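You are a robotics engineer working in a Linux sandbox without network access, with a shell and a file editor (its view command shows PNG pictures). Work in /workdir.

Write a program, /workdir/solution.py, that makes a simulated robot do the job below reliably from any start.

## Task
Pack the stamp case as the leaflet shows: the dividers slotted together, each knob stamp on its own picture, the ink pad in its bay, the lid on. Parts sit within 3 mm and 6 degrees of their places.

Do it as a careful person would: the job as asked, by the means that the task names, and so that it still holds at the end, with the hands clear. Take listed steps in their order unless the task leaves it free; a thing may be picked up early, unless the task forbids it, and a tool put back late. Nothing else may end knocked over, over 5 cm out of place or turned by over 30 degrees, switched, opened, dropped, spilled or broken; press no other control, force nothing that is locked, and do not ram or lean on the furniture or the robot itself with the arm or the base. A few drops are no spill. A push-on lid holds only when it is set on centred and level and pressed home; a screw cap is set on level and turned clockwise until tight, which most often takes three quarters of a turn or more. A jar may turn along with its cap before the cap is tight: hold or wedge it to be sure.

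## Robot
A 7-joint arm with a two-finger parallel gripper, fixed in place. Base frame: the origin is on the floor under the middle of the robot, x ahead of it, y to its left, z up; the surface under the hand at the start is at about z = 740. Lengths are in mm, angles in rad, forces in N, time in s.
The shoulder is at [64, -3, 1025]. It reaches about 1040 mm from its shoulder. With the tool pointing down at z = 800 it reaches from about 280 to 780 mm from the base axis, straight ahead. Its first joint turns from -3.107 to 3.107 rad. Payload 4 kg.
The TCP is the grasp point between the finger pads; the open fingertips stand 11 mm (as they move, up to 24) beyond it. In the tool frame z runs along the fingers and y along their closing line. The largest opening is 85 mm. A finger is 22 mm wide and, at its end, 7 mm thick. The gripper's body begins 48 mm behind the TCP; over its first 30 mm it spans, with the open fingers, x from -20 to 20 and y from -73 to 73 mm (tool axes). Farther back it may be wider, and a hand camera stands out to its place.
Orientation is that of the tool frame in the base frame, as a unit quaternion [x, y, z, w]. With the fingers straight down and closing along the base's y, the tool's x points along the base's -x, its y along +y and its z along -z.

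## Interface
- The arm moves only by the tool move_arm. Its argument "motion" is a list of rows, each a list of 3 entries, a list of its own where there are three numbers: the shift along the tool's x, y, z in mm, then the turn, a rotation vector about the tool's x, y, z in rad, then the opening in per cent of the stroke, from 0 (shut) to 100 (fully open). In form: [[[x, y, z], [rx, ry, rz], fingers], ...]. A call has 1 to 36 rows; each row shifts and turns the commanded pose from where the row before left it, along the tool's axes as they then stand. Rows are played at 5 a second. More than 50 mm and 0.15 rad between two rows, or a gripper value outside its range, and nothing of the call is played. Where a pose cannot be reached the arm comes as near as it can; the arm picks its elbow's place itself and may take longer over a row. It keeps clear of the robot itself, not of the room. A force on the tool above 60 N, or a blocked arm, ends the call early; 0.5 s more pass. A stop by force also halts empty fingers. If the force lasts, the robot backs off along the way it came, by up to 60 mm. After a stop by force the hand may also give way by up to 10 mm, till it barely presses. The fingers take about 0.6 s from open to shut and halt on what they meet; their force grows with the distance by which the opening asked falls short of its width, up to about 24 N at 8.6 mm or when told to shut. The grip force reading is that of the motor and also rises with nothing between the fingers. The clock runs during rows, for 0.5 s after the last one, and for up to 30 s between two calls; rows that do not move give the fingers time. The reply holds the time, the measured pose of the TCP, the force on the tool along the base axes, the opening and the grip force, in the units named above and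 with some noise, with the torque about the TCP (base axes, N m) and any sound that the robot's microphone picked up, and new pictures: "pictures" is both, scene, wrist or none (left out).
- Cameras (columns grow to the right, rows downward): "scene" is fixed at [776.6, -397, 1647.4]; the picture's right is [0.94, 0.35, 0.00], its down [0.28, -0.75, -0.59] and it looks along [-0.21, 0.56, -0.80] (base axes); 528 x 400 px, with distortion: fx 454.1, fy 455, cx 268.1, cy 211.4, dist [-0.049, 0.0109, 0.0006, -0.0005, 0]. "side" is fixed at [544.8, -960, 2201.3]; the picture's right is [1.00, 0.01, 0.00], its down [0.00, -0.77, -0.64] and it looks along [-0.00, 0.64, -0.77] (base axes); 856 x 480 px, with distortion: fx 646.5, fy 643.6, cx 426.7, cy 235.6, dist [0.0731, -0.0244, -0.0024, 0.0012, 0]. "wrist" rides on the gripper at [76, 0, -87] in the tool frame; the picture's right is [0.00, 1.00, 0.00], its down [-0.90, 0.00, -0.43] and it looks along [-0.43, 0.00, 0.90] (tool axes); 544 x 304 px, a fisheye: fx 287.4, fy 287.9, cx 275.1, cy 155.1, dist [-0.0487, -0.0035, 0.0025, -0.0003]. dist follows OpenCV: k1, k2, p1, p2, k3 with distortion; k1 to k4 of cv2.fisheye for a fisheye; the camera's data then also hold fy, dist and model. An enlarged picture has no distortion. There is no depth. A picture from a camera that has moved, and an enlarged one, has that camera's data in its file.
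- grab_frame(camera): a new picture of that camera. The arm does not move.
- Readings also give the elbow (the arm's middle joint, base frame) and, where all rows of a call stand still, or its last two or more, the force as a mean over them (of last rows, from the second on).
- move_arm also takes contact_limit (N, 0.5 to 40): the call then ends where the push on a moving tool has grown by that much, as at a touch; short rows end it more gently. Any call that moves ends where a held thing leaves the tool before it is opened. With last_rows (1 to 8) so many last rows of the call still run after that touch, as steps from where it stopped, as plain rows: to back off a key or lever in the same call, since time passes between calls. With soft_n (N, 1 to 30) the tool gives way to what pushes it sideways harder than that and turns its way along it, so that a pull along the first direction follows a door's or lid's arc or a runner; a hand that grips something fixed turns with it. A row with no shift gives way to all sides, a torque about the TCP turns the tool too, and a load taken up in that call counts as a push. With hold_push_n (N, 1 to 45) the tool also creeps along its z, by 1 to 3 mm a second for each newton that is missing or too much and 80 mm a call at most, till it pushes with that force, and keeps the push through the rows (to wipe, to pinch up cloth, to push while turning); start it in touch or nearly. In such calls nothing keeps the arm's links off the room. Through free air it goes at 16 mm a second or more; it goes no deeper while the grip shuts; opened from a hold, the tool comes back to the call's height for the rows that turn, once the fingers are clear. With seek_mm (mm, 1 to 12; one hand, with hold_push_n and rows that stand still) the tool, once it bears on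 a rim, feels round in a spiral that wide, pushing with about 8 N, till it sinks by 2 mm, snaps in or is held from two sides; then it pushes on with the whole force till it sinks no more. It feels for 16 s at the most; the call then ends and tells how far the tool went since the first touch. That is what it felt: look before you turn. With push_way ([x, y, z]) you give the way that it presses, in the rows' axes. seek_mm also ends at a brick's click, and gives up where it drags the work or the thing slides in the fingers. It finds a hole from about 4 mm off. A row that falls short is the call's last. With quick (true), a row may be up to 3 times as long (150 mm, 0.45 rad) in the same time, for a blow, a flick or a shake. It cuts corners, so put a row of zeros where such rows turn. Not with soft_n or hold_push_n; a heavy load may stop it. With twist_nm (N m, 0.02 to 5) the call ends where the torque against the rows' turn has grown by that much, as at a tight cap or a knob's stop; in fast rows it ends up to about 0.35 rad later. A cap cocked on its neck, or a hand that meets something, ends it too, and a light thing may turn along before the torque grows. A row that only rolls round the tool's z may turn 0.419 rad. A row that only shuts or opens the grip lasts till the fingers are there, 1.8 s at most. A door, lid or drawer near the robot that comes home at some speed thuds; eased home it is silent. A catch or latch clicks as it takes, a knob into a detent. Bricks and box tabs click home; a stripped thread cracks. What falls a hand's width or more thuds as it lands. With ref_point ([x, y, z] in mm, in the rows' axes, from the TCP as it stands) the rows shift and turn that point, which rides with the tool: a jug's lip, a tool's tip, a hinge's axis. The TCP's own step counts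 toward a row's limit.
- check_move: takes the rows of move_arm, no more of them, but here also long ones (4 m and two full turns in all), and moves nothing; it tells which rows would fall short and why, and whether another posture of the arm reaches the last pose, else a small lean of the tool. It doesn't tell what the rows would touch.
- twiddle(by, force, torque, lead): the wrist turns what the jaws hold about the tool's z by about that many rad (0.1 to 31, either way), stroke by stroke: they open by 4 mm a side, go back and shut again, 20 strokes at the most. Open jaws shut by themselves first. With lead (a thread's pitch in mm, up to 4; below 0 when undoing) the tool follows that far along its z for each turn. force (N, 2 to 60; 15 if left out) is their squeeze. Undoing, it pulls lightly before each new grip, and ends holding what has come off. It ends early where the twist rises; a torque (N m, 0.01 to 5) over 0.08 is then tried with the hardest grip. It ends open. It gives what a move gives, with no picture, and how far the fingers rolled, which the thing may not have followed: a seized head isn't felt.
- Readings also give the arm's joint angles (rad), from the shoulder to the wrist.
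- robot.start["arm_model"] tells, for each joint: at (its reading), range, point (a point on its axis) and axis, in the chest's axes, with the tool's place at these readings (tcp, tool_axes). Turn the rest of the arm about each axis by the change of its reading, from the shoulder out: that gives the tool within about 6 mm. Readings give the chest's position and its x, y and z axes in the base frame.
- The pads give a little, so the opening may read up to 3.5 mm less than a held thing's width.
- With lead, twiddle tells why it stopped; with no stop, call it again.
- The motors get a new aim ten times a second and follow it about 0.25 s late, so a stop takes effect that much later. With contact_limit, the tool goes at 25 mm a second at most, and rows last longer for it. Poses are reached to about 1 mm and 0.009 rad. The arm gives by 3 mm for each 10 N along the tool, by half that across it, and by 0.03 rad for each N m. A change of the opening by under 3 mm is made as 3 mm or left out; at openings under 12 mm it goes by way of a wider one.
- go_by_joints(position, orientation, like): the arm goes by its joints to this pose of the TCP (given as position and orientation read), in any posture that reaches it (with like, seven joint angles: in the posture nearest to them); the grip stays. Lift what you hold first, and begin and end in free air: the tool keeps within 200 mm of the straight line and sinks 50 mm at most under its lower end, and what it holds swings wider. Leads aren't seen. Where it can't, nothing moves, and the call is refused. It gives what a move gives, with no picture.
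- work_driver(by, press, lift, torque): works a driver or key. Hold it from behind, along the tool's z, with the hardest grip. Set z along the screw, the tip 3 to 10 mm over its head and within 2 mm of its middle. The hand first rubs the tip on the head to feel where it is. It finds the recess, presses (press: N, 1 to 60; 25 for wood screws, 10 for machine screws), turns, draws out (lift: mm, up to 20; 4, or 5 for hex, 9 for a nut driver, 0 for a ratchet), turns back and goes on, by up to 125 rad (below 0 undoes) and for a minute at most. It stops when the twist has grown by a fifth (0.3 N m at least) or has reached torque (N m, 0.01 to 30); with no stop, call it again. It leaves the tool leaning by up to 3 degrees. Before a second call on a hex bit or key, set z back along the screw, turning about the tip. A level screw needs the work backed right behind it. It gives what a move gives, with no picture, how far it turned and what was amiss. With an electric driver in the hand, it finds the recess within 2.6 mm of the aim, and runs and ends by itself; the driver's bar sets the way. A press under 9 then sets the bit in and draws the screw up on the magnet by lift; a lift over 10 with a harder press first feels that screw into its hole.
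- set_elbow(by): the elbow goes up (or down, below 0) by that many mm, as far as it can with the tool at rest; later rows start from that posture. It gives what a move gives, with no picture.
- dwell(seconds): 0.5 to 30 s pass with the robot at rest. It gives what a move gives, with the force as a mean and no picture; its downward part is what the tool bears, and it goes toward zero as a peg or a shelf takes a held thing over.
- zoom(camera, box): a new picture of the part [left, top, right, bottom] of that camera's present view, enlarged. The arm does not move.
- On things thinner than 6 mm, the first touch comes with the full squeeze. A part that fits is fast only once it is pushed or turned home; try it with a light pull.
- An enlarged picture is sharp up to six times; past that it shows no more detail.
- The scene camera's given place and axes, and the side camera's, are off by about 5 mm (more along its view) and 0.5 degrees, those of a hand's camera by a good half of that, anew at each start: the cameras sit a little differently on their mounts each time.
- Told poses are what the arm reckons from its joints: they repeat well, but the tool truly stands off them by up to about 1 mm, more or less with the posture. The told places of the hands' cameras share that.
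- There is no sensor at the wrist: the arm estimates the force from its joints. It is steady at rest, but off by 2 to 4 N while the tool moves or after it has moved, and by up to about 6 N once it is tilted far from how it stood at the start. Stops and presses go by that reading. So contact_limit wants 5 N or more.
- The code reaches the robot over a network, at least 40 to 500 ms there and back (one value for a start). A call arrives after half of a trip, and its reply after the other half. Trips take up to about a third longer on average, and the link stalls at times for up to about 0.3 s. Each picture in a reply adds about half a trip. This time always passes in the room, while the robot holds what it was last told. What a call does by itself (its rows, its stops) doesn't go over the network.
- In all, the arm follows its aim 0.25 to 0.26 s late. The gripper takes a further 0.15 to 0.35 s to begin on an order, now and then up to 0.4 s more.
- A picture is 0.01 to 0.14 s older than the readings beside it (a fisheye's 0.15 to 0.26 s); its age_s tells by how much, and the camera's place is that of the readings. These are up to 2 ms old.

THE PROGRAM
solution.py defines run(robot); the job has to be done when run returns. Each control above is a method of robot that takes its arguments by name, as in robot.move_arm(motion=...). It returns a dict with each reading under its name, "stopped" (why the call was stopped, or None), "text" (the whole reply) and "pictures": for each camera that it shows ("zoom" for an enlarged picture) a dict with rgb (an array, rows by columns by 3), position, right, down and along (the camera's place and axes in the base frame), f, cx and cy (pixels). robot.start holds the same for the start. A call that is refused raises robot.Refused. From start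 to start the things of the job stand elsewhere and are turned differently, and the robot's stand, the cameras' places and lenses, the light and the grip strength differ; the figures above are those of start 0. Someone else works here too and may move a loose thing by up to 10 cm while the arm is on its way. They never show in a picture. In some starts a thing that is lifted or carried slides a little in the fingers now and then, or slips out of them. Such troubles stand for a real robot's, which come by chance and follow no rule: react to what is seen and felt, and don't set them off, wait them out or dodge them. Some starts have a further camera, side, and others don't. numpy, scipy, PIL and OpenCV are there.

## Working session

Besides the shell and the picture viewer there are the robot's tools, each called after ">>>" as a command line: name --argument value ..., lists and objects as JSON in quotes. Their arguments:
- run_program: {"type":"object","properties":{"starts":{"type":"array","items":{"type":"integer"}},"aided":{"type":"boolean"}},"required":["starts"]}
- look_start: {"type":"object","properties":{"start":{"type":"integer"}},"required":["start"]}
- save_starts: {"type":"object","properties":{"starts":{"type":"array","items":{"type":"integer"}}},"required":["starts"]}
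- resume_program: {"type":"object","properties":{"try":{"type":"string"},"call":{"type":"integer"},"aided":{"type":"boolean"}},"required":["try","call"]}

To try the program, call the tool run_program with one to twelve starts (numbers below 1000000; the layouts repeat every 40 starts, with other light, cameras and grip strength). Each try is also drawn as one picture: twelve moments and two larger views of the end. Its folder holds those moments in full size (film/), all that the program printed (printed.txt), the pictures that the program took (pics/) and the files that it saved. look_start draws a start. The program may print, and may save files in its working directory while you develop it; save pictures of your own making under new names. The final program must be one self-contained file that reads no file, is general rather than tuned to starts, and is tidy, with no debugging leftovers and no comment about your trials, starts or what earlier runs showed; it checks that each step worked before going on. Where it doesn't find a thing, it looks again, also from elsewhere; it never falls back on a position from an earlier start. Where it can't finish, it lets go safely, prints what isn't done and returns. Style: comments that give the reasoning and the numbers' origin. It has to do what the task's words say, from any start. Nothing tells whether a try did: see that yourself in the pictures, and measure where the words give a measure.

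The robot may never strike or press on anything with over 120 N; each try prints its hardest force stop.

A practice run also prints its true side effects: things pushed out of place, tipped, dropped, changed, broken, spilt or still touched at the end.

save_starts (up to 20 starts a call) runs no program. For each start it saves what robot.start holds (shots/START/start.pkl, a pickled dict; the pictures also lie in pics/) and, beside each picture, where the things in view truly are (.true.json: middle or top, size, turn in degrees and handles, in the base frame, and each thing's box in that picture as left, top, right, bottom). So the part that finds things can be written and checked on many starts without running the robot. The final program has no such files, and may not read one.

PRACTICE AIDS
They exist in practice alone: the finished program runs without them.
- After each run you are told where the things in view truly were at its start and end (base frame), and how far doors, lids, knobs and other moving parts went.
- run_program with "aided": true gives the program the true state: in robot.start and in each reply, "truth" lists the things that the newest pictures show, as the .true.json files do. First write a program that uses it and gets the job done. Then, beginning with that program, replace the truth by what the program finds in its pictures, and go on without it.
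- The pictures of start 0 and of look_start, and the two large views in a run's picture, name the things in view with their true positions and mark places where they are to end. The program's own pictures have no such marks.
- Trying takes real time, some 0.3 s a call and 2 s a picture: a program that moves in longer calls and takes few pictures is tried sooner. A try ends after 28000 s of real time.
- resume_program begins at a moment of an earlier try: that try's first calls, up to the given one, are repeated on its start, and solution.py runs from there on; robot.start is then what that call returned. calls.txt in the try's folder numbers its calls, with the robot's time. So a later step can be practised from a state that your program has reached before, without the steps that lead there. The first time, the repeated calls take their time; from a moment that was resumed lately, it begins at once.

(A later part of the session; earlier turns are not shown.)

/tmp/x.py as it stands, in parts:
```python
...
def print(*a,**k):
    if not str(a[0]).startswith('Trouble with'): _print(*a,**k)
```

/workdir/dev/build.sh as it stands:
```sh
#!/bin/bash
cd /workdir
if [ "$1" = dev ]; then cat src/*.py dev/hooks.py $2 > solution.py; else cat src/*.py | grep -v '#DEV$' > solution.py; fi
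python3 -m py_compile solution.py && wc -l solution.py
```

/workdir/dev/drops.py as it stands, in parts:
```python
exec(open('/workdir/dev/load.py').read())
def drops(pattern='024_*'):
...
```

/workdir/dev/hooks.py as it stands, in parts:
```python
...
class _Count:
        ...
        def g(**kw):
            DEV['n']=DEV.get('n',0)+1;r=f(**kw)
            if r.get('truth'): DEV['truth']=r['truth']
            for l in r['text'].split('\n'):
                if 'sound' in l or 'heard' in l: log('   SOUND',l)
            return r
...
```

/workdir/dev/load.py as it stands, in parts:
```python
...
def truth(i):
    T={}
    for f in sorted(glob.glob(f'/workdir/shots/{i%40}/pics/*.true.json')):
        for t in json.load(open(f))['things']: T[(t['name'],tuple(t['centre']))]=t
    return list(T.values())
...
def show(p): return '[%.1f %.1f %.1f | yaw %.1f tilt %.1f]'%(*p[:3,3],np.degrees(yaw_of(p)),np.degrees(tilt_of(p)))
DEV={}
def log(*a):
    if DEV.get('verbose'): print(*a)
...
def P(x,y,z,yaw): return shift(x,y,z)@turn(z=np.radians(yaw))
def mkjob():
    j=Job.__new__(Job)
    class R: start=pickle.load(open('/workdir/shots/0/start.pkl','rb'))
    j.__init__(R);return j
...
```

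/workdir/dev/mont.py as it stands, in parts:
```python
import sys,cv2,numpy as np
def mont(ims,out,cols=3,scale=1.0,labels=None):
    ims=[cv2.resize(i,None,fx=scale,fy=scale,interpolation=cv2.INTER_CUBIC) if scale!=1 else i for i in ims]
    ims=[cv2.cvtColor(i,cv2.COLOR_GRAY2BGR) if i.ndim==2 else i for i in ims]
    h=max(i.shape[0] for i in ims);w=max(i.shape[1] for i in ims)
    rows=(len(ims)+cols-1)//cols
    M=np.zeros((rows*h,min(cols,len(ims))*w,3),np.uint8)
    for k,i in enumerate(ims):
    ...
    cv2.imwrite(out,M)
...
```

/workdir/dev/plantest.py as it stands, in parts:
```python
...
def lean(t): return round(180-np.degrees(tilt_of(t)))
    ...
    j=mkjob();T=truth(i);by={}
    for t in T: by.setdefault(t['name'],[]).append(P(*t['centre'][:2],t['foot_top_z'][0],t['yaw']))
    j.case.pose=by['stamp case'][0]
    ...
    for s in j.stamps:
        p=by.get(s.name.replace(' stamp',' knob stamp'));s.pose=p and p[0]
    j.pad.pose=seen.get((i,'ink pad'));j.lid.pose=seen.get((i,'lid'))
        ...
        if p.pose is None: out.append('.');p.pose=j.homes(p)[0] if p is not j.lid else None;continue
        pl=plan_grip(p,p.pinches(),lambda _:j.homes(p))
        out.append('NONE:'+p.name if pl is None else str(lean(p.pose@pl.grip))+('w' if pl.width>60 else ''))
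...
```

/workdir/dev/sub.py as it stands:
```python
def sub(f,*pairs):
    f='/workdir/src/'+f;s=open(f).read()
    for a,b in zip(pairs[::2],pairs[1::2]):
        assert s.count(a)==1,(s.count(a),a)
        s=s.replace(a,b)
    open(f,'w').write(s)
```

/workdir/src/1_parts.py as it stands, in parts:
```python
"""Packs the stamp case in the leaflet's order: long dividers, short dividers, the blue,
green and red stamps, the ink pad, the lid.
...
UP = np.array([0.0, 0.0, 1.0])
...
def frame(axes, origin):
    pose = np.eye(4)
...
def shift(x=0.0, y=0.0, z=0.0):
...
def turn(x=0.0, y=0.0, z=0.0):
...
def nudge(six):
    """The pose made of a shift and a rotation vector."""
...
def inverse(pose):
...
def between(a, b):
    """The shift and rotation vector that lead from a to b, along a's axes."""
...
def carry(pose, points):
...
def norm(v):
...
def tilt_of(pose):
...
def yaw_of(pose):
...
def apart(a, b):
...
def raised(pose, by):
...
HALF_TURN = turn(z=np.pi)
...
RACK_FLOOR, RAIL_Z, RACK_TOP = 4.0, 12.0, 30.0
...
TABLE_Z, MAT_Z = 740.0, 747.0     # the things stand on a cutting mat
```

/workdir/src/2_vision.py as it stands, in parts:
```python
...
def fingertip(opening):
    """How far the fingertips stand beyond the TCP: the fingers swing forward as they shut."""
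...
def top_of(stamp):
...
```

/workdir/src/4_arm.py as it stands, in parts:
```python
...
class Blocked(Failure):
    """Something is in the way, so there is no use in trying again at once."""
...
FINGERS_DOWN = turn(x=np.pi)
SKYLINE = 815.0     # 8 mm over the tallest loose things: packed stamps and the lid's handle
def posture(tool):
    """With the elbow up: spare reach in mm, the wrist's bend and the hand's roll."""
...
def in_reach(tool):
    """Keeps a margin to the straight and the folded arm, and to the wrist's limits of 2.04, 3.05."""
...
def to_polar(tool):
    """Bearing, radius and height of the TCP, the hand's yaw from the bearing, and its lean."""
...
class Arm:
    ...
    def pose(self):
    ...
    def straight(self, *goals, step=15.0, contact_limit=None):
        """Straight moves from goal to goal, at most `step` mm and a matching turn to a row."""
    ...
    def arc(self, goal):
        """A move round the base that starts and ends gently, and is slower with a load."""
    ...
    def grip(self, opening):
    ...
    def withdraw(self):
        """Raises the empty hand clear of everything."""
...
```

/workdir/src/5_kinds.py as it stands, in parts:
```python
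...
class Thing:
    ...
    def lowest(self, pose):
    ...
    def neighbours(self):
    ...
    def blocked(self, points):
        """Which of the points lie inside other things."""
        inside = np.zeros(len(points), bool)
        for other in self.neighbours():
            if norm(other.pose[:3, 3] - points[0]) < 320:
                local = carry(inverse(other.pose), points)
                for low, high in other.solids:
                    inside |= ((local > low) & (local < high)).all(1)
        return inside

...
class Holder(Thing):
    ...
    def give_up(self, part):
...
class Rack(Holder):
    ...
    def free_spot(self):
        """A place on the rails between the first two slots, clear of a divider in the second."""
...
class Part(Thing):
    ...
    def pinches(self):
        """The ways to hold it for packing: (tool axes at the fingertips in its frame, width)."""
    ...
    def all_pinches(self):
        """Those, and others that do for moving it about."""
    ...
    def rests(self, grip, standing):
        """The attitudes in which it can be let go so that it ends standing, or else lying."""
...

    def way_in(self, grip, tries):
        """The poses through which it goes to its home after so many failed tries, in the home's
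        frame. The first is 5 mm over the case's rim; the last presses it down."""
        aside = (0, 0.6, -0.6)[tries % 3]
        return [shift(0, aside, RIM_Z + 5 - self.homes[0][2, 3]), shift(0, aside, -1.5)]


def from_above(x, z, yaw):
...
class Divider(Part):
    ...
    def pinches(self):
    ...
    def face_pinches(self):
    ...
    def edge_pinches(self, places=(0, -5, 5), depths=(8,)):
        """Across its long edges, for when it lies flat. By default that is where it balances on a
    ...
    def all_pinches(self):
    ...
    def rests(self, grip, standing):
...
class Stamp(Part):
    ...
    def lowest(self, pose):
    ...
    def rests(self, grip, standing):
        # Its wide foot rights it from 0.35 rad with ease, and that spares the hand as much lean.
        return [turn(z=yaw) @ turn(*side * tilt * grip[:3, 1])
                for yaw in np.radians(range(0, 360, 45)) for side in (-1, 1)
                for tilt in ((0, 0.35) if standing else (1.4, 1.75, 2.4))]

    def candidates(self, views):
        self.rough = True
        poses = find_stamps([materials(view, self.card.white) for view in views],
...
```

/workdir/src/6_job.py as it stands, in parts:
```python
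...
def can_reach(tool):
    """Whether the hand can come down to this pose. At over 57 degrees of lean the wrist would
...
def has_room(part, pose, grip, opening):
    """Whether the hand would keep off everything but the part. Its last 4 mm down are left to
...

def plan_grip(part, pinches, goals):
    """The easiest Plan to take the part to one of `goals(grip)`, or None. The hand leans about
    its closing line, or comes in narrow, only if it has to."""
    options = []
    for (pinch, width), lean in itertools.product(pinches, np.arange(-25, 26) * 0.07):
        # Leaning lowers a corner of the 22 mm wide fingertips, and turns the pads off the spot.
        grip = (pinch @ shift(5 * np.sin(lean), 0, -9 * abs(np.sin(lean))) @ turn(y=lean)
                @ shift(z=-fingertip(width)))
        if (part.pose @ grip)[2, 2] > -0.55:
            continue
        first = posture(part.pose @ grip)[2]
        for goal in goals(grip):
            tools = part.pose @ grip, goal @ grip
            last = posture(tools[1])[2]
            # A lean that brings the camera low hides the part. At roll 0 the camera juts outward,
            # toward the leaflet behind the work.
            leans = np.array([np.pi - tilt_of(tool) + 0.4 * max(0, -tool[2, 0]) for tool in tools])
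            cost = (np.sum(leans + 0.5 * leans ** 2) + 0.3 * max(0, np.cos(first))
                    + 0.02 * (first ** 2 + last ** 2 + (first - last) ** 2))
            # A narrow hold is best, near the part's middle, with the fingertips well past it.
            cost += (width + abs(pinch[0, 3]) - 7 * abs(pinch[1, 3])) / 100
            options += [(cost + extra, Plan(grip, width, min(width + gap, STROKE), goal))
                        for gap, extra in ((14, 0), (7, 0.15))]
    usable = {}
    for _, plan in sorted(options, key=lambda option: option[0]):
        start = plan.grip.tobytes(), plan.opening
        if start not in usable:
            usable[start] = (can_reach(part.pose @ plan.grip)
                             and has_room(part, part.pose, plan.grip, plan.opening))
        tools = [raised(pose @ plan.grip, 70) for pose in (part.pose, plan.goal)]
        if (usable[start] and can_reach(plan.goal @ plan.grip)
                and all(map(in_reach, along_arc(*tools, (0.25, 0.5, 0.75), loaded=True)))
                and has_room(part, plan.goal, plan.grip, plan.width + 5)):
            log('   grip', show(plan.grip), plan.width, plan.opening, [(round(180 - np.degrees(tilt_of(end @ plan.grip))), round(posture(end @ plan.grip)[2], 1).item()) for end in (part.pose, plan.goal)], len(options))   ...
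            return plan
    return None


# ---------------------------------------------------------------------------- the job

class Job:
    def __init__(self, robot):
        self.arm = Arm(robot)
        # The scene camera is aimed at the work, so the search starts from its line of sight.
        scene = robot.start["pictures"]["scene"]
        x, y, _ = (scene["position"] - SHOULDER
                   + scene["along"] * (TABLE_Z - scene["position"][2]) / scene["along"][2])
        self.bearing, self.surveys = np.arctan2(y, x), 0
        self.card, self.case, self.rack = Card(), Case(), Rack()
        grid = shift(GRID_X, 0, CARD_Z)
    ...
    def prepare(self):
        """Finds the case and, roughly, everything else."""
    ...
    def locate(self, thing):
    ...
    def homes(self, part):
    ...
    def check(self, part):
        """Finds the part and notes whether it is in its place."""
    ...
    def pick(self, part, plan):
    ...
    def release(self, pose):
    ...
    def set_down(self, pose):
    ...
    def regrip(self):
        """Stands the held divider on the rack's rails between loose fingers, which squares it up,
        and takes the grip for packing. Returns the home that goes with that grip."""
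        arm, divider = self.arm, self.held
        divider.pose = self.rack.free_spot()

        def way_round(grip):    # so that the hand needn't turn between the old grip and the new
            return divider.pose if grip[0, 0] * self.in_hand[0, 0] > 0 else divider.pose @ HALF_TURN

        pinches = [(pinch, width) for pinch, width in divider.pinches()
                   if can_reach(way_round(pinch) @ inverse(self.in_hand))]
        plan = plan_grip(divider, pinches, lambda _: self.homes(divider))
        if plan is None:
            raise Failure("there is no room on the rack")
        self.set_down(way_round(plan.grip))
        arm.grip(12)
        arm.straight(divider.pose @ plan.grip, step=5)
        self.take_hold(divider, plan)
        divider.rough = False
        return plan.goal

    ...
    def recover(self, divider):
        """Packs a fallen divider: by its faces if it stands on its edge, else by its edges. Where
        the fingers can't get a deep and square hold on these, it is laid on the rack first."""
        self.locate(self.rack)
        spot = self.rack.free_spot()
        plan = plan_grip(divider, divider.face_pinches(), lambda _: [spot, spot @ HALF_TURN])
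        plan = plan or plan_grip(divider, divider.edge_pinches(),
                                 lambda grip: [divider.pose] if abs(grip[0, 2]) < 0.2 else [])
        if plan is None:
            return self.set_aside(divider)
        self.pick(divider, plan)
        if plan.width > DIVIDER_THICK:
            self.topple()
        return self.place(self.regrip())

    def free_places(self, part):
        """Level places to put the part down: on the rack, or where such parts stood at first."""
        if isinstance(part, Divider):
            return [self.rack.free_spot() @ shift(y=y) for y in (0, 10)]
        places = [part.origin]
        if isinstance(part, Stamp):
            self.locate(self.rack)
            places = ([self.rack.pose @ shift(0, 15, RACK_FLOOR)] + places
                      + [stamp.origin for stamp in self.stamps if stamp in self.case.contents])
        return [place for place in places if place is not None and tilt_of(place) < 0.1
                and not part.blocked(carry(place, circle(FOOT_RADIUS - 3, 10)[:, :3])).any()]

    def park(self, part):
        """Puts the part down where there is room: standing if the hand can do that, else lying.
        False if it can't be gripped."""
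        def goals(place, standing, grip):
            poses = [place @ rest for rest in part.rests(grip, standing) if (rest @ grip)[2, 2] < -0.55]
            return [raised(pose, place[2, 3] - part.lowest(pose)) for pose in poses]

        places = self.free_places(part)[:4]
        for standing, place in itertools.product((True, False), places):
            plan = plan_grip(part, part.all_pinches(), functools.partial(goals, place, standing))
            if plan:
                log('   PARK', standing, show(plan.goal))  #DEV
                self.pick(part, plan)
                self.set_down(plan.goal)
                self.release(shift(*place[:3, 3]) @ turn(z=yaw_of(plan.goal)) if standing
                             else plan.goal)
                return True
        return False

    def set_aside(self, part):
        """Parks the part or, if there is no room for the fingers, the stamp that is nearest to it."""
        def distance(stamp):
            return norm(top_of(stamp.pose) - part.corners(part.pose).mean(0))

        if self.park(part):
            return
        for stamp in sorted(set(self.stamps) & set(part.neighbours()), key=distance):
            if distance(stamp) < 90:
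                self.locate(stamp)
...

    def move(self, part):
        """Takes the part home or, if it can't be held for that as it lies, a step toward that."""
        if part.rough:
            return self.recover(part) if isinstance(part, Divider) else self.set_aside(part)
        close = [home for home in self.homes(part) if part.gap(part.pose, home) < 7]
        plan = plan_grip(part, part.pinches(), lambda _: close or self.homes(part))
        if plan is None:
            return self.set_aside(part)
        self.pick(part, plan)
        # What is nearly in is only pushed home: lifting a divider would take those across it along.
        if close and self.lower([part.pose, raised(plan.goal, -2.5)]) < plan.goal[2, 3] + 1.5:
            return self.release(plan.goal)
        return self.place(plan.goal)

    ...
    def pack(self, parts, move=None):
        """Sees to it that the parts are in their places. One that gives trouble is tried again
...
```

```bash
cd /workdir && python3 - <<'E'
exec(open('dev/sub.py').read())
s=open('src/6_job.py').read()
a=s.index('    def free_places(self, part):');b=s.index('    def move(self, part):')
new='''    def free_places(self, part):
        """Level places to put the part down, each with whether it is to stand there: on the rack,
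        where it stood at first, or where packed stamps did."""
        if isinstance(part, Divider):
            yield from ((self.rack.free_spot() @ shift(y=y), False) for y in (0, 10))
            return
        vacant = [stamp.origin for stamp in self.stamps if stamp in self.case.contents]
        if isinstance(part, Stamp):
            self.locate(self.rack)
            places = [self.rack.pose @ shift(0, 15, RACK_FLOOR), part.origin] + vacant
        else:
            x, y, _ = np.mean(vacant, 0)[:3, 3]
            places = [part.origin, frame(self.case.pose[:3, :3], (x, y, MAT_Z))]
        places = [place for place in places
                  if place is not None and tilt_of(place) < 0.1 and part.fits(place)][:4]
        yield from ((place, True) for place in places)
        if isinstance(part, Stamp):     # it is only laid down so that it can be stood up next
            for place, yaw in itertools.product(places, np.radians(range(0, 360, 45))):
                lying = part.resting(place @ turn(z=yaw), turn(y=1.85))
                if part.fits(lying) and plan_parking(part, lying, place, True):
                    yield place @ turn(z=yaw), False

    def park(self, part):
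        """Puts the part down where there is room. False if it can't be gripped for that."""
        for place, standing in self.free_places(part):
            plan = plan_parking(part, part.pose, place, standing)
            if plan:
                log('   PARK', standing, show(plan.goal))  #DEV
                self.pick(part, plan)
                self.set_down(plan.goal)
                self.release(shift(*place[:3, 3]) @ turn(z=yaw_of(plan.goal)) if standing
                             else plan.goal)
                return True
        return False

    def drag(self, part):
        """Draws a part away from what it lies against, with the shut fingertips pressed on its
        top. False if that wouldn't make room to grip it."""
        arm, corners = self.arm, part.corners(part.pose)
        bearing = to_polar(part.pose)[0]
        tool = (shift(*corners[:, :2].mean(0), corners[:, 2].max() + fingertip(0))
                @ turn(z=bearing) @ FINGERS_DOWN)
        for by, yaw in itertools.product((20, 45), np.radians(range(0, 360, 30))):
            way = shift(by * np.cos(yaw), by * np.sin(yaw))
            if (can_reach(tool) and part.fits(way @ part.pose)
                    and can_grip(part, way @ part.pose)):
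                log('   DRAG', by, yaw)  #DEV
                arm.opening = 0
                arm.arc(raised(tool, SKYLINE - MAT_Z + 20))
                arm.straight(raised(tool, -10), step=5, contact_limit=6)
                pressed = raised(arm.aim, -4)       # the arm gives by 3 mm for each 10 N
                arm.straight(pressed, way @ way @ pressed, step=3, contact_limit=25)
                log('   dragged', show(arm.pose), arm.force)  #DEV
                arm.withdraw()
                return True
        return False

    def set_aside(self, part):
        """Parks the part. If there is no room for the fingers, it makes some."""
        def distance(stamp):
            return norm(top_of(stamp.pose) - part.corners(part.pose).mean(0))

        if self.park(part) if can_grip(part, part.pose) else self.drag(part):
            return
        for stamp in sorted(set(self.stamps) & set(part.neighbours()), key=distance):
            if distance(stamp) < 90:
                self.locate(stamp)
                if self.park(stamp):
                    return
        raise Blocked("there is no room to grip it")

'''
open('src/6_job.py','w').write(s[:a]+new+s[b:])
sub('6_job.py','''def plan_grip(part, pinches, goals):
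    """The easiest Plan to take the part to one of `goals(grip)`, or None. The hand leans about
    its closing line, or comes in narrow, only if it has to."""
''','''def plan_grip(part, pose, pinches, goals):
    """The easiest Plan to take the part from a pose to one of `goals(grip)`, or None. The hand
    leans about its closing line, or comes in narrow, only if it has to."""
''','''        if (part.pose @ grip)[2, 2] > -0.55:
            continue
        first = posture(part.pose @ grip)[2]
        for goal in goals(grip):
            tools = part.pose @ grip, goal @ grip
''','''        if (pose @ grip)[2, 2] > -0.55:
            continue
        first = posture(pose @ grip)[2]
        for goal in goals(grip):
            tools = pose @ grip, goal @ grip
''','''            usable[start] = (can_reach(part.pose @ plan.grip)
                             and has_room(part, part.pose, plan.grip, plan.opening))
        tools = [raised(pose @ plan.grip, 70) for pose in (part.pose, plan.goal)]
''','''            usable[start] = (can_reach(pose @ plan.grip)
                             and has_room(part, pose, plan.grip, plan.opening))
        tools = [raised(end @ plan.grip, 70) for end in (pose, plan.goal)]
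''','for end in (part.pose, plan.goal)], len','for end in (pose, plan.goal)], len',
'''            return plan
    return None

''','''            return plan
    return None


def plan_parking(part, pose, place, standing):
    """A Plan to take the part from a pose to a level place, where it is to stand or to lie."""
    return plan_grip(part, pose, part.all_pinches(), lambda grip: [
        part.resting(place, rest) for rest in part.rests(grip, standing)
        if (rest @ grip)[2, 2] < -0.55])


def can_grip(part, pose):
    return plan_grip(part, pose, part.all_pinches(), lambda _: [pose]) is not None

''','plan_grip(divider, pinches,','plan_grip(divider, divider.pose, pinches,',
'''        plan = plan_grip(divider, divider.face_pinches(), lambda _: [spot, spot @ HALF_TURN])
        plan = plan or plan_grip(divider, divider.edge_pinches(),
''','''        plan = plan_grip(divider, divider.pose, divider.face_pinches(),
                         lambda _: [spot, spot @ HALF_TURN])
        plan = plan or plan_grip(divider, divider.pose, divider.edge_pinches(),
''','plan_grip(part, part.pinches(),','plan_grip(part, part.pose, part.pinches(),')
sub('5_kinds.py','''    def way_in(self, grip, tries):
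        """The poses through which''','''    def resting(self, place, attitude):
        """Its pose when it touches a level place in that attitude."""
        return raised(place @ attitude, place[2, 3] - self.lowest(place @ attitude))

    def fits(self, pose):
        """Whether it would be clear of the other things there, give or take 3 mm."""
        low, high = np.min(self.solids, (0, 1)) + 3, np.max(self.solids, (0, 1)) - 3
        points = np.array(list(itertools.product(*np.linspace(low, high, 9).T)))
        return not self.blocked(carry(pose, points) + 2 * UP).any()

    def way_in(self, grip, tries):
        """The poses through which''','''        # Its wide foot rights it from 0.35 rad with ease, and that spares the hand as much lean.
        return [turn(z=yaw) @ turn(*side * tilt * grip[:3, 1])
                for yaw in np.radians(range(0, 360, 45)) for side in (-1, 1)
                for tilt in ((0, 0.35) if standing else (1.4, 1.75, 2.4))]
''','''        # Its wide foot rights it from 0.35 rad with ease, and that spares the hand as much lean.
        tipped = [turn(*side * tilt * grip[:3, 1]) for side in (-1, 1)
                  for tilt in ((0, 0.35) if standing else (1.4, 1.75, 2.4))]
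        if standing:
            return [turn(z=yaw) @ rest for yaw in np.radians(range(0, 360, 45)) for rest in tipped]
        return [turn(z=-np.arctan2(rest[1, 2], rest[0, 2])) @ rest for rest in tipped]  # head to +x
''')
E
grep -n "def fingertip" -A8 src/*.py; grep -n "def gripper_solids" -A14 src/*.py; sed -i 's/plan_grip(p,p.pinches/plan_grip(p,p.pose,p.pinches/' dev/plantest.py
```

```text
src/2_vision.py:3:def fingertip(opening):
src/2_vision.py-4-    """How far the fingertips stand beyond the TCP: the fingers swing forward as they shut."""
src/2_vision.py-5-    return 22.0 - 11.0 * (opening / 85.0) ** 2.5
src/2_vision.py-6-
src/2_vision.py-7-
src/2_vision.py-8-def gripper_solids(opening):
src/2_vision.py-9-    """Pads, finger backs, links and body as boxes in the tool frame."""
src/2_vision.py-10-    tip, gap = fingertip(opening), opening / 2
src/2_vision.py-11-    solids = [block(20, 40, -80, -48), block(40, 40, -150, -70)]
src/2_vision.py:8:def gripper_solids(opening):
src/2_vision.py-9-    """Pads, finger backs, links and body as boxes in the tool frame."""
src/2_vision.py-10-    tip, gap = fingertip(opening), opening / 2
src/2_vision.py-11-    solids = [block(20, 40, -80, -48), block(40, 40, -150, -70)]
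src/2_vision.py-12-    for side in (-1, 1):
src/2_vision.py-13-        solids += [block(12, 4, tip - 40, tip + 1, y=side * (gap + 3.7)),
src/2_vision.py-14-                   block(8, 7, tip - 60, tip - 3, y=side * (gap + 7)),
src/2_vision.py-15-                   block(18, 23, -60, tip - 42, y=side * (0.8 * gap + 25))]
src/2_vision.py-16-    return solids
src/2_vision.py-17-
src/2_vision.py-18-
src/2_vision.py-19-def hidden(points, eye, solids):
src/2_vision.py-20-    """Which points have one of the boxes between them and the eye (all in one frame)."""
src/2_vision.py-21-    blocked = np.zeros(len(points), bool)
src/2_vision.py-22-    way = eye - points + 1e-9
```

```bash
cd /workdir && python3 - <<'E'
exec(open('dev/sub.py').read())
sub('5_kinds.py','''        low, high = np.min(self.solids, (0, 1)) + 3, np.max(self.solids, (0, 1)) - 3
        points = np.array(list(itertools.product(*np.linspace(low, high, 9).T)))
        return not self.blocked(carry(pose, points) + 2 * UP).any()
''','''        points = [point for low, high in self.solids
                  for point in itertools.product(*np.linspace(low + 3, high - 3, 15).T)]
        return not self.blocked(carry(pose, points) + 2 * UP).any()
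''','''        inside = np.zeros(len(points), bool)
        for other in self.neighbours():
            if norm(other.pose[:3, 3] - points[0]) < 320:
''','''        inside, middle = np.zeros(len(points), bool), points.mean(0)
        for other in self.neighbours():
            if norm(other.pose[:3, 3] - middle) < 320:
''')
sub('6_job.py','''        """Draws a part away from what it lies against, with the shut fingertips pressed on its
        top. False if that wouldn't make room to grip it."""
        arm, corners = self.arm, part.corners(part.pose)
        bearing = to_polar(part.pose)[0]
        tool = (shift(*corners[:, :2].mean(0), corners[:, 2].max() + fingertip(0))
                @ turn(z=bearing) @ FINGERS_DOWN)
        for by, yaw in itertools.product((20, 45), np.radians(range(0, 360, 30))):
            way = shift(by * np.cos(yaw), by * np.sin(yaw))
            if (can_reach(tool) and part.fits(way @ part.pose)
                    and can_grip(part, way @ part.pose)):
''','''        """Draws a flat part away from what it lies against, with the shut fingertips pressed on
        its top. False if that wouldn't help to grip it."""
        arm, pose, corners = self.arm, part.pose, part.corners(part.pose)
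        tool = (shift(*corners[:, :2].mean(0), corners[:, 2].max() + fingertip(0))
                @ turn(z=to_polar(pose @ FINGERS_DOWN)[0] + np.pi / 2) @ FINGERS_DOWN)
        if (np.ptp(corners[:, 2]) > 30 or can_grip(part, pose) or not can_reach(tool)
                or not has_room(part, pose, inverse(pose) @ tool, 0)):
            return False
        for by, yaw in itertools.product((15, 30), np.radians(range(0, 360, 30))):
            way = shift(by * np.cos(yaw), by * np.sin(yaw))
            if part.fits(way @ pose) and can_grip(part, way @ pose):
''','''        if self.park(part) if can_grip(part, part.pose) else self.drag(part):
''','''        if self.park(part) or self.drag(part):
''','''                arm.straight(pressed, way @ way @ pressed, step=3, contact_limit=25)
''','''                # Twice as far as needed, since the part may lag behind the fingertips.
                arm.straight(pressed, way @ way @ pressed, step=3, contact_limit=25)
''')
E
cat > /tmp/t.py <<'E'
exec(open('/workdir/dev/load.py').read())
DEV['verbose']=1
def setup(i):
    j=mkjob();T=truth(i);by={}
    for t in T: by.setdefault(t['name'],[]).append(P(*t['centre'][:2],t['foot_top_z'][0],t['yaw']))
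    j.case.pose=by['stamp case'][0]
    for s in j.stamps:
        p=by.get(s.name.replace(' stamp',' knob stamp'));s.origin=p and p[0]
    for s in j.stamps:
        if s.origin is None: s.origin=j.stamps[1].origin
    for p in j.parts[:-1]: p.pose=j.homes(p)[0];j.case.contents.append(p)
    j.locate=lambda t:None
    def pick(part,plan): print('pick',show(part.pose@plan.grip))
    j.pick=pick;j.set_down=lambda p:print('down',show(p));j.release=lambda p:None
    return j
j=setup(26);j.case.pose=P(556,331,747,-45);j.rack.pose=P(656,19,747,-45)
j.lid.origin=P(875.8,184.9,747,-145.3);j.lid.pose=j.homes(j.lid)[0]@nudge(np.array([100.8,39.1,7.3,-.359,.109,-.6]));print(show(j.lid.pose))
t0=time.time();print(j.park(j.lid),time.time()-t0)
j=setup(27);j.case.pose=P(499,381,747,-45);j.rack.pose=P(598,67,747,-45)
j.lid.pose=P(790,250,747,-135)
j.pad.origin=P(428,228,747,111);j.pad.pose=P(452.5,281.8,747,134.8);j.case.give_up(j.pad)
class A:
    aim=np.eye(4);pose=np.eye(4);force=0
    def arc(s,g): print('arc',show(g));s.aim=g
    def straight(s,*g,**k): print('straight',[show(x) for x in g]);s.aim=g[-1]
    def withdraw(s):pass
j.arm=A()
t0=time.time();print(j.park(j.pad),j.drag(j.pad),time.time()-t0)
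s=j.stamps[11];j.case.give_up(s);s.rough=True
for x,y,d,t in ((172.6,553.7,-105,106),(612,85,0,110),(605,75,-93,98)):
    s.pose=shift(x,y,769)@turn(z=np.radians(d))@turn(y=np.radians(t))
    t0=time.time();print(j.park(s),time.time()-t0)
for k in j.stamps[:11]: k.pose=k.origin;j.case.give_up(k)
for x,y,d,t in ((172.6,553.7,-105,106),(612,85,0,110),(605,75,-93,98)):
    s.pose=shift(x,y,769)@turn(z=np.radians(d))@turn(y=np.radians(t))
    t0=time.time();print(j.park(s),time.time()-t0)
E
python3 /tmp/t.py
```

```text
[654.9 287.4 776.8 | yaw -79.7 tilt 21.2]
   grip [-0.0 -3.5 60.4 | yaw 90.0 tilt 159.9] 70.0 84.0 [(1, -0.3), (20, -0.8)] 400
   PARK True [303.6 480.8 747.0 | yaw -45.0 tilt 0.0]
pick [673.1 290.9 834.4 | yaw 10.3 tilt 178.9]
down [303.6 480.8 747.0 | yaw -45.0 tilt 0.0]
True 0.3037097454071045
   grip [0.0 0.0 32.1 | yaw 0.0 tilt 180.0] 42.0 56.0 [(0, 1.7), (0, 1.7)] 580
   DRAG 30 3.141592653589793
arc [452.5 281.8 880.0 | yaw 125.7 tilt 180.0]
straight ['[452.5 281.8 782.0 | yaw 125.7 tilt 180.0]']
straight ['[452.5 281.8 778.0 | yaw 125.7 tilt 180.0]', '[392.5 281.8 778.0 | yaw 125.7 tilt 180.0]']
   dragged [0.0 0.0 0.0 | yaw 0.0 tilt 0.0] 0
False True 31.612218618392944
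   grip [-15.5 -4.2 47.9 | yaw 15.0 tilt 103.8] 24.4 38.4 [(33, 1.0), (56, 2.4)] 1504
   PARK True [608.6 77.6 757.2 | yaw 89.1 tilt 20.1]
pick [155.6 506.2 770.7 | yaw -100.9 tilt 146.7]
down [608.6 77.6 757.2 | yaw 89.1 tilt 20.1]
True 0.540485143661499
   grip [-15.5 4.2 47.9 | yaw -15.0 tilt 103.8] 24.4 38.4 [(33, 0.3), (56, 2.4)] 1504
   grip [-14.6 0.0 0.2 | yaw 180.0 tilt 72.2] 40.0 54.0 [(2, -0.1), (8, 0.8)] 2476
   PARK False [608.6 77.6 773.2 | yaw -135.0 tilt 100.3]
pick [617.2 85.0 782.6 | yaw 0.0 tilt 177.8]
down [608.6 77.6 773.2 | yaw -135.0 tilt 100.3]
True 2.8879032135009766
   grip [-15.5 -4.2 47.9 | yaw 15.0 tilt 103.8] 24.4 38.4 [(26, -0.6), (56, -2.4)] 2592
   PARK True [608.6 77.6 757.2 | yaw -90.9 tilt 20.1]
pick [598.3 25.7 777.7 | yaw -89.2 tilt 153.6]
down [608.6 77.6 757.2 | yaw -90.9 tilt 20.1]
True 0.6824188232421875
   grip [-15.5 4.2 47.9 | yaw -15.0 tilt 103.8] 24.4 38.4 [(33, 0.3), (56, 2.4)] 1504
   grip [-14.4 -3.9 1.4 | yaw -165.0 tilt 76.2] 40.0 54.0 [(15, 2.7), (4, 0.7)] 2336
   PARK False [608.6 77.6 773.2 | yaw -78.6 tilt 100.3]
pick [167.5 549.6 782.4 | yaw -108.5 tilt 165.3]
down [608.6 77.6 773.2 | yaw -78.6 tilt 100.3]
True 1.7584755420684814
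   grip [-15.5 4.2 47.9 | yaw -15.0 tilt 103.8] 24.4 38.4 [(33, 0.3), (56, 2.4)] 1504
   grip [-14.6 0.0 0.2 | yaw 180.0 tilt 72.2] 40.0 54.0 [(2, -0.1), (8, 0.8)] 2476
   PARK False [608.6 77.6 773.2 | yaw -135.0 tilt 100.3]
pick [617.2 85.0 782.6 | yaw 0.0 tilt 177.8]
down [608.6 77.6 773.2 | yaw -135.0 tilt 100.3]
True 1.6496567726135254
   grip [-15.5 -4.2 47.9 | yaw 15.0 tilt 103.8] 24.4 38.4 [(26, -0.6), (56, -2.4)] 2592
   PARK True [608.6 77.6 757.2 | yaw -90.9 tilt 20.1]
pick [598.3 25.7 777.7 | yaw -89.2 tilt 153.6]
down [608.6 77.6 757.2 | yaw -90.9 tilt 20.1]
True 0.5927197933197021
```

```bash
cd /workdir && python3 - <<'E'
exec(open('dev/sub.py').read())
sub('6_job.py','''        for by, yaw in itertools.product((15, 30), np.radians(range(0, 360, 30))):
''','''        for by, yaw in itertools.product((20, 35), yaw_of(pose) + np.radians([90, -90, 0, 180])):
''')
E
cat > /tmp/y.py <<'E'

def _run(robot):
    job=Job(robot);job.prepare();arm=job.arm
    pad=job.pad;job.check(pad)
    side=-1 if between(job.case.pose,pad.pose)[1]<0 else 1
    spot=job.case.pose@shift(20,side*(81.75+21+16),0)
    plan=plan_grip(pad,pad.pose,pad.pinches(),lambda _:[spot,spot@HALF_TURN]);job.pick(pad,plan);job.set_down(plan.goal);job.release(plan.goal)
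    # push it flush with shut fingers
    arm.grip(0);t=job.case.pose@from_above(0,0,0)
    t=job.case.pose@shift(20,side*(81.75+42+16+14),0)@from_above(0,8+22,0 if in_reach(job.case.pose@shift(20,side*150,0)@from_above(0,30,0)) else np.pi)
    arm.arc(raised(t,70));arm.straight(t);arm.straight(shift(*(-side*22*job.case.pose[:3,1]))@t,step=3);arm.straight(t);arm.withdraw()
    pad.pose=shift(*(-side*15*job.case.pose[:3,1]))@pad.pose
    s=job.stamps[0];s.origin=s.pose;job.case.contents.append(s)
    try: job.pack([pad])
    except GiveUp: print('giveup')
E
dev/build.sh dev /tmp/y.py
```

```text
2232 solution.py
```

>>> run_program --starts '[27]'

```text
start 27: the program ran to its end; ended at 201 s after 81 calls; force stops 0; side effects: none; picture: runs/032_start27/film.png
truly, at the start (base frame, mm): stamp case middle [499.0, 378.0, 762.0], turned -45.0 degrees; long divider middle [621.0, 91.0, 764.0], turned -45.0 degrees; long divider middle [644.0, 114.0, 764.0], turned -45.0 degrees; short divider middle [551.0, 21.0, 764.0], turned -45.0 degrees; short divider middle [574.0, 44.0, 764.0], turned -45.0 degrees; short divider middle [598.0, 67.0, 764.0], turned -45.0 degrees; sun knob stamp middle [265.0, 723.0, 772.0], turned -62.0 degrees; cloud knob stamp middle [298.0, 384.0, 772.0], turned -171.0 degrees; raindrop knob stamp middle [356.0, 513.0, 772.0], turned 132.0 degrees; lightning knob stamp middle [152.0, 504.0, 772.0], turned -80.0 degrees; clover knob stamp middle [366.0, 643.0, 772.0], turned -49.0 degrees; apple knob stamp middle [322.0, 462.0, 772.0], turned -35.0 degrees; spruce knob stamp middle [238.0, 482.0, 772.0], turned 137.0 degrees; blossom knob stamp middle [274.0, 617.0, 772.0], turned -51.0 degrees; note knob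 stamp middle [163.0, 367.0, 770.0], turned 0.0 degrees; diamond knob stamp middle [189.0, 607.0, 772.0], turned 11.0 degrees
truly, at the end (base frame, mm): stamp case middle [499.0, 378.0, 762.0], turned -45.0 degrees; long divider middle [621.0, 91.0, 764.0], turned -45.0 degrees; long divider middle [644.0, 114.0, 764.0], turned -45.0 degrees; short divider middle [551.0, 21.0, 764.0], turned -45.0 degrees; short divider middle [574.0, 44.0, 764.0], turned -45.0 degrees; short divider middle [598.0, 67.0, 764.0], turned -45.0 degrees; sun knob stamp middle [265.0, 723.0, 772.0], turned -62.0 degrees; cloud knob stamp middle [298.0, 384.0, 772.0], turned -171.0 degrees; raindrop knob stamp middle [356.0, 513.0, 772.0], turned 132.0 degrees; lightning knob stamp middle [152.0, 504.0, 772.0], turned -80.0 degrees; clover knob stamp middle [366.0, 643.0, 772.0], turned -49.0 degrees; apple knob stamp middle [322.0, 462.0, 772.0], turned -35.0 degrees; spruce knob stamp middle [238.0, 482.0, 772.0], turned 137.0 degrees; blossom knob stamp middle [274.0, 617.0, 772.0], turned -51.0 degrees; note knob stamp middle [163.0, 367.0, 770.0], turned 0.0 degrees; diamond knob stamp middle [189.0, 607.0, 772.0], turned 11.0 degrees
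(most recent call last):
  File "solution.py", line 2215, in run
    try: _run(_Count(robot))
         ~~~~^^^^^^^^^^^^^^^
  File "solution.py", line 2224, in _run
    plan=plan_grip(pad,pad.pose,pad.pinches(),lambda _:[spot,spot@HALF_TURN]);job.pick(pad,plan);job.set_down(plan.goal);job.release(plan.goal)
                                                                              ~~~~~~~~^^^^^^^^^^
  File "solution.py", line 1864, in pick
    arm, tool = self.arm, part.pose @ plan.grip
                                      ^^^^^^^^^
AttributeError: 'NoneType' object has no attribute 'grip'
```

```bash
cd /workdir && grep -v "disc\|settle" runs/032_start27/log.txt | tail -32 | cut -c1-150
```

```text
c48 v21 cal [-0.1 -2.3 -0.7 | 2 1 4] [498.6 378.9 747.9 | yaw -45.0 tilt 0.2] 0.18 96
c48 v21 spotted 12
c73 v33 ink pad [425.9 229.7 748.6 | yaw 110.3 tilt 0.0]
c73 v33 lid [795.1 150.2 748.6 | yaw -42.2 tilt 0.0]
c73 v33 rack [598.3 68.0 747.8 | yaw -44.9 tilt 0.0]
c77 v35       refit rack 0.88 [0.1 0.1 0.0 | 2 -0 1]
c81 v37       refit ink pad 0.91 [425.6 228.9 747.5 | yaw 110.3 tilt 0.1] [-0.7 0.6 -1.2 | 2 1 -0] [0.91, 0.91, 0.91]
c81 v37 Traceback (most recent call last):
  File "solution.py", line 2215, in run
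    try: _run(_Count(robot))
         ~~~~^^^^^^^^^^^^^^^
  File "solution.py", line 2224, in _run
    plan=plan_grip(pad,pad.pose,pad.pinches(),lambda _:[spot,spot@HALF_TURN]);job.pick(pad,plan);job.set_down(plan.goal);job.release(plan.goal)
                                                                              ~~~~~~~~^^^^^^^^^^
  File "solution.py", line 1864, in pick
    arm, tool = self.arm, part.pose @ plan.grip
                                      ^^^^^^^^^
AttributeError: 'NoneType' object has no attribute 'grip'
```

```bash
cd /workdir && sed -i 's/81.75+21+16/81.75+21+24/; s/81.75+42+16+14/81.75+42+24+14/; s/-side\*22/-side*30/; s/-side\*15/-side*23/' /tmp/y.py && dev/build.sh dev /tmp/y.py
```

```text
2232 solution.py
```

>>> run_program --starts '[27]'

```text
start 27: the program ran to its end; ended at 948 s after 265 calls; force stops 0; side effects: none; picture: runs/033_start27/film.png
truly, at the start (base frame, mm): stamp case middle [499.0, 378.0, 762.0], turned -45.0 degrees; long divider middle [621.0, 91.0, 764.0], turned -45.0 degrees; long divider middle [644.0, 114.0, 764.0], turned -45.0 degrees; short divider middle [551.0, 21.0, 764.0], turned -45.0 degrees; short divider middle [574.0, 44.0, 764.0], turned -45.0 degrees; short divider middle [598.0, 67.0, 764.0], turned -45.0 degrees; sun knob stamp middle [265.0, 723.0, 772.0], turned -62.0 degrees; cloud knob stamp middle [298.0, 384.0, 772.0], turned -171.0 degrees; raindrop knob stamp middle [356.0, 513.0, 772.0], turned 132.0 degrees; lightning knob stamp middle [152.0, 504.0, 772.0], turned -80.0 degrees; clover knob stamp middle [366.0, 643.0, 772.0], turned -49.0 degrees; apple knob stamp middle [322.0, 462.0, 772.0], turned -35.0 degrees; spruce knob stamp middle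 [238.0, 482.0, 772.0], turned 137.0 degrees; blossom knob stamp middle [274.0, 617.0, 772.0], turned -51.0 degrees; note knob stamp middle [163.0, 367.0, 770.0], turned 0.0 degrees; diamond knob stamp middle [189.0, 607.0, 772.0], turned 11.0 degrees
truly, at the end (base frame, mm): stamp case middle [499.0, 378.0, 762.0], turned -45.0 degrees; long divider middle [621.0, 90.0, 764.0], turned -45.0 degrees; long divider middle [644.0, 114.0, 764.0], turned -45.0 degrees; short divider middle [551.0, 20.0, 764.0], turned -45.0 degrees; short divider middle [574.0, 44.0, 764.0], turned -45.0 degrees; short divider middle [597.0, 67.0, 764.0], turned -45.0 degrees; sun knob stamp middle [265.0, 723.0, 772.0], turned -62.0 degrees; cloud knob stamp middle [298.0, 384.0, 772.0], turned -171.0 degrees; raindrop knob stamp middle [356.0, 513.0, 772.0], turned 132.0 degrees; lightning knob stamp middle [152.0, 504.0, 772.0], turned -80.0 degrees; clover knob stamp middle [366.0, 643.0, 772.0], turned -49.0 degrees; apple knob stamp middle [322.0, 462.0, 772.0], turned -35.0 degrees; spruce knob stamp middle [238.0, 482.0, 772.0], turned 137.0 degrees; blossom knob stamp middle [274.0, 617.0, 772.0], turned -51.0 degrees; note knob stamp middle [162.0, 367.0, 770.0], turned 0.0 degrees; diamond knob stamp middle [189.0, 607.0, 772.0], turned 11.0 degrees
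giveup
```

```bash
cd /workdir && grep -v "disc\|settle" runs/033_start27/log.txt | tail -28 | cut -c1-150
```

```text
c215 v68    STOP stopped in row 20: the force on the tool changed by as much as was ask [437.3 289.0 792.8 | yaw 127.3 tilt 179.7] [0.2 0.2 0.3] 0.0
c216 v68    dragged [410.3 260.5 788.8 | yaw 127.3 tilt 179.7] [ 2.  -0.7  0.4]
c222 v70       refit ink pad 0.99 [437.1 287.9 747.1 | yaw 136.1 tilt 0.1] [0.3 0.6 -0.3 | 0 -1 0] [0.99, 0.99, 0.99]
c222 v70    grip [0.0 0.0 32.1 | yaw 0.0 tilt 180.0] 42.0 56.0 [(0, 1.7), (0, 1.7)] 580
c222 v70    DRAG 20 3.95
c224 v70    STOP stopped in row 20: the force on the tool changed by as much as was ask [437.5 288.1 793.0 | yaw 127.5 tilt 179.9] [-0.3 -1.1  0.9] 0.
c225 v70    dragged [410.0 260.5 788.2 | yaw 127.5 tilt 179.8] [ 0.5 -1.4 -0.8]
c230 v72       refit ink pad 0.99 [437.3 287.8 747.7 | yaw 136.0 tilt 0.1] [-0.2 -0.0 0.5 | -0 1 -0] [0.99, 0.99, 0.99]
c230 v72    grip [0.0 0.0 32.1 | yaw 0.0 tilt 180.0] 42.0 56.0 [(0, 1.7), (0, 1.7)] 580
c230 v72    DRAG 20 3.95
c232 v72    STOP stopped in row 20: the force on the tool changed by as much as was ask [437.3 288.6 792.8 | yaw 127.5 tilt 179.9] [ 0.  -0.3  0.2] 0.
c233 v72    dragged [410.2 259.9 789.1 | yaw 127.5 tilt 180.0] [ 1.4 -0.8  1. ]
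c238 v74       refit ink pad 0.99 [436.8 287.4 747.4 | yaw 136.0 tilt 0.2] [0.1 0.5 -0.3 | 2 -2 -0] [0.99, 0.99, 0.99]
c238 v74    grip [0.0 0.0 32.1 | yaw 0.0 tilt 180.0] 42.0 56.0 [(0, 1.7), (0, 1.7)] 580
c238 v74    DRAG 20 3.95
c240 v74    STOP stopped in row 20: the force on the tool changed by as much as was ask [437.2 287.1 792.8 | yaw 127.4 tilt 179.9] [-0.7 -0.9 -0.3] 0.
c241 v74    dragged [409.5 259.2 788.6 | yaw 127.4 tilt 179.9] [ 0.9 -0.4  0.5]
c247 v76       refit ink pad 0.99 [436.5 287.2 747.0 | yaw 136.0 tilt 0.3] [0.1 0.5 -0.4 | 1 -1 0] [0.99, 0.99, 0.99]
c247 v76    grip [0.0 0.0 32.1 | yaw 0.0 tilt 180.0] 42.0 56.0 [(0, 1.7), (0, 1.7)] 580
c247 v76    DRAG 20 3.95
c249 v76    STOP stopped in row 20: the force on the tool changed by as much as was ask [435.9 288.8 792.9 | yaw 127.3 tilt 180.0] [-0.6  0.6 -0.2] 0.
c250 v76    dragged [408.5 260.3 788.3 | yaw 127.3 tilt 179.9] [1.4 0.4 0.1]
c255 v78       refit ink pad 0.99 [436.7 287.2 747.2 | yaw 136.0 tilt 0.1] [-0.1 -0.2 0.1 | -3 2 -0] [0.99, 0.99, 0.99]
c255 v78    grip [0.0 0.0 32.1 | yaw 0.0 tilt 180.0] 42.0 56.0 [(0, 1.7), (0, 1.7)] 580
c255 v78    DRAG 20 3.94
c257 v78    STOP stopped in row 20: the force on the tool changed by as much as was ask [436.9 286.8 792.8 | yaw 127.4 tilt 179.8] [ 0.2 -1.1  0.9] 0.
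c258 v78    dragged [409.7 259.1 788.7 | yaw 127.5 tilt 179.9] [ 0.6 -0.7 -0.3]
c265 v80       refit ink pad 1.0 [436.7 287.2 747.4 | yaw 136.0 tilt 0.1] [-0.0 0.0 0.3 | 1 0 -1] [1.0, 1.0, 1.0]
```

```bash
cd /workdir && grep "dragged\|refit ink" runs/033_start27/log.txt | head -12 | cut -c1-110
```

```text
c79 v37       refit ink pad 1.0 [425.3 229.2 747.8 | yaw 110.3 tilt 0.1] [-0.0 0.5 -1.0 | -2 -0 -0] [1.0, 1.0,
c82 v38       refit ink pad 1.0 [425.1 228.7 747.9 | yaw 110.3 tilt 0.1] [-0.4 0.4 0.1 | 2 2 0] [1.0, 1.0, 1.0
c106 v40       refit ink pad 0.99 [441.1 291.6 747.5 | yaw 135.1 tilt 0.1] [-0.9 -1.3 -0.6 | -1 -0 1] [0.99, 0
c109 v40    dragged [413.7 262.7 787.9 | yaw 127.2 tilt 179.9] [1.2 0.  0.6]
c114 v42       refit ink pad 0.99 [439.5 290.1 747.5 | yaw 136.1 tilt 0.1] [0.1 2.3 0.0 | 1 -1 19] [0.99, 0.99
c117 v42    dragged [412.5 261.4 788.8 | yaw 127.8 tilt 179.7] [ 1.  -0.5 -0.6]
c122 v44       refit ink pad 0.99 [439.2 290.0 747.3 | yaw 136.1 tilt 0.2] [0.1 0.3 -0.2 | 0 -2 0] [0.99, 0.99
c125 v44    dragged [412.3 262.2 789.0 | yaw 127.2 tilt 179.8] [ 1.4 -1.3  0.8]
c130 v46       refit ink pad 0.99 [439.0 289.5 747.4 | yaw 136.1 tilt 0.1] [-0.2 0.5 0.1 | -0 1 -0] [0.99, 0.9
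c133 v46    dragged [411.0 261.6 788.1 | yaw 127.7 tilt 179.9] [0.8 0.  0.8]
c138 v48       refit ink pad 0.99 [438.4 289.1 747.4 | yaw 136.1 tilt 0.2] [0.2 0.7 0.1 | 0 -0 -0] [0.99, 0.99
c141 v48    dragged [412.6 259.6 788.2 | yaw 126.9 tilt 180.0] [ 0.2 -0.9 -0.3]
```

```bash
cd /workdir && python3 - <<'E'
exec(open('dev/sub.py').read())
s=open('src/6_job.py').read()
a=s.index('    def drag(self, part):');b=s.index('    def set_aside(self, part):')
new='''    def shove(self, part):
        """Pushes a pad or divider by its end, with the shut fingertips, out of a nook where it
        can't be gripped. False if that wouldn't help."""
        arm, pose, corners = self.arm, part.pose, part.corners(part.pose)
        if not isinstance(part, (Pad, Divider)) or can_grip(part, pose):
            return False
        middle = shift(*corners[:, :2].mean(0), part.lowest(pose)) @ turn(z=yaw_of(pose))
        behind = np.max(part.solids) + 16       # the shut fingertips are 14 mm thick
        for by, side, yaw in itertools.product((40, 80, 120), (-1, 1), (-np.pi / 2, np.pi / 2)):
            start, end = (middle @ from_above(side * (x - behind), fingertip(0), yaw)
                          for x in (0, by + 9))
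            moved = shift(*side * by * middle[:3, 0]) @ pose
            if (all(can_reach(tool) and has_room(part, pose, inverse(pose) @ tool, 0)
                    for tool in (start, end)) and part.fits(moved) and can_grip(part, moved)):
                log('   SHOVE', by, side)  #DEV
                arm.opening = 0
                arm.arc(raised(start, SKYLINE - TABLE_Z))
                arm.straight(raised(start, -3), step=5, contact_limit=6)
                if apart(arm.pose, start) < 5:
                    arm.straight(end @ inverse(start) @ arm.aim, step=5, contact_limit=15)
                    part.pose = moved
                log('   shoved', show(arm.pose), arm.force)  #DEV
                arm.straight(raised(arm.aim, 60))
                return True
        return False

'''
open('src/6_job.py','w').write(s[:a]+new+s[b:])
sub('6_job.py','self.drag(part)','self.shove(part)')
E
dev/build.sh dev /tmp/y.py
```

```text
2234 solution.py
```

>>> run_program --starts '[27]'

```text
start 27: the program ran to its end; ended at 275 s after 112 calls; force stops 0; side effects: none; picture: runs/034_start27/film.png
truly, at the start (base frame, mm): stamp case middle [499.0, 378.0, 762.0], turned -45.0 degrees; long divider middle [621.0, 91.0, 764.0], turned -45.0 degrees; long divider middle [644.0, 114.0, 764.0], turned -45.0 degrees; short divider middle [551.0, 21.0, 764.0], turned -45.0 degrees; short divider middle [574.0, 44.0, 764.0], turned -45.0 degrees; short divider middle [598.0, 67.0, 764.0], turned -45.0 degrees; sun knob stamp middle [265.0, 723.0, 772.0], turned -62.0 degrees; cloud knob stamp middle [298.0, 384.0, 772.0], turned -171.0 degrees; raindrop knob stamp middle [356.0, 513.0, 772.0], turned 132.0 degrees; lightning knob stamp middle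 [152.0, 504.0, 772.0], turned -80.0 degrees; clover knob stamp middle [366.0, 643.0, 772.0], turned -49.0 degrees; apple knob stamp middle [322.0, 462.0, 772.0], turned -35.0 degrees; spruce knob stamp middle [238.0, 482.0, 772.0], turned 137.0 degrees; blossom knob stamp middle [274.0, 617.0, 772.0], turned -51.0 degrees; note knob stamp middle [163.0, 367.0, 770.0], turned 0.0 degrees; diamond knob stamp middle [189.0, 607.0, 772.0], turned 11.0 degrees
truly, at the end (base frame, mm): stamp case middle [501.0, 381.0, 762.0], turned -45.0 degrees; long divider middle [621.0, 91.0, 764.0], turned -45.0 degrees; long divider middle [644.0, 114.0, 764.0], turned -45.0 degrees; short divider middle [551.0, 21.0, 764.0], turned -45.0 degrees; short divider middle [574.0, 44.0, 764.0], turned -45.0 degrees; short divider middle [598.0, 67.0, 764.0], turned -45.0 degrees; sun knob stamp middle [265.0, 723.0, 772.0], turned -62.0 degrees; cloud knob stamp middle [298.0, 384.0, 772.0], turned -171.0 degrees; raindrop knob stamp middle [356.0, 513.0, 772.0], turned 132.0 degrees; lightning knob stamp middle [152.0, 504.0, 772.0], turned -80.0 degrees; clover knob stamp middle [366.0, 643.0, 772.0], turned -49.0 degrees; apple knob stamp middle [322.0, 462.0, 772.0], turned -35.0 degrees; spruce knob stamp middle [238.0, 482.0, 772.0], turned 137.0 degrees; blossom knob stamp middle [274.0, 617.0, 772.0], turned -51.0 degrees; note knob stamp middle [163.0, 367.0, 770.0], turned 0.0 degrees; diamond knob stamp middle [189.0, 607.0, 772.0], turned 11.0 degrees
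Trouble with the ink pad: there is no room to grip it.
Trouble with the ink pad: there is no room to grip it.
Trouble with the ink pad: there is no room to grip it.
giveup
```

```bash
cd /workdir && grep -v "disc\|settle" runs/034_start27/log.txt | awk 'length($1)==4' | head -32 | cut -c1-140
```

```text
c100 v38 ink pad
c104 v40       refit ink pad 0.99 [442.3 294.6 747.3 | yaw 134.9 tilt 0.2] [0.1 -4.4 -0.8 | -0 -4 -1] [0.57, 0.99, 0.99]
c104 v40 FAIL ink pad there is no room to grip it
c104 v40 ink pad
c108 v42       refit ink pad 1.0 [442.4 294.5 747.4 | yaw 134.9 tilt 0.2] [-0.1 -0.0 0.1 | 1 1 -0] [1.0, 1.0, 1.0]
c108 v42 FAIL ink pad there is no room to grip it
c108 v42 ink pad
c112 v44       refit ink pad 0.99 [442.5 294.5 747.4 | yaw 134.9 tilt 0.2] [-0.1 -0.1 -0.0 | -2 -1 0] [0.99, 0.99, 0.99]
c112 v44 FAIL ink pad there is no room to grip it
```

```bash
cd /workdir && python3 - <<'E'
exec(open('dev/sub.py').read())
sub('6_job.py','''            return False
        middle = shift(''','''            return False
        self.locate(self.case)      # the part may have knocked it aside
        middle = shift(''')
E
dev/build.sh dev /tmp/y.py
```

```text
2235 solution.py
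```

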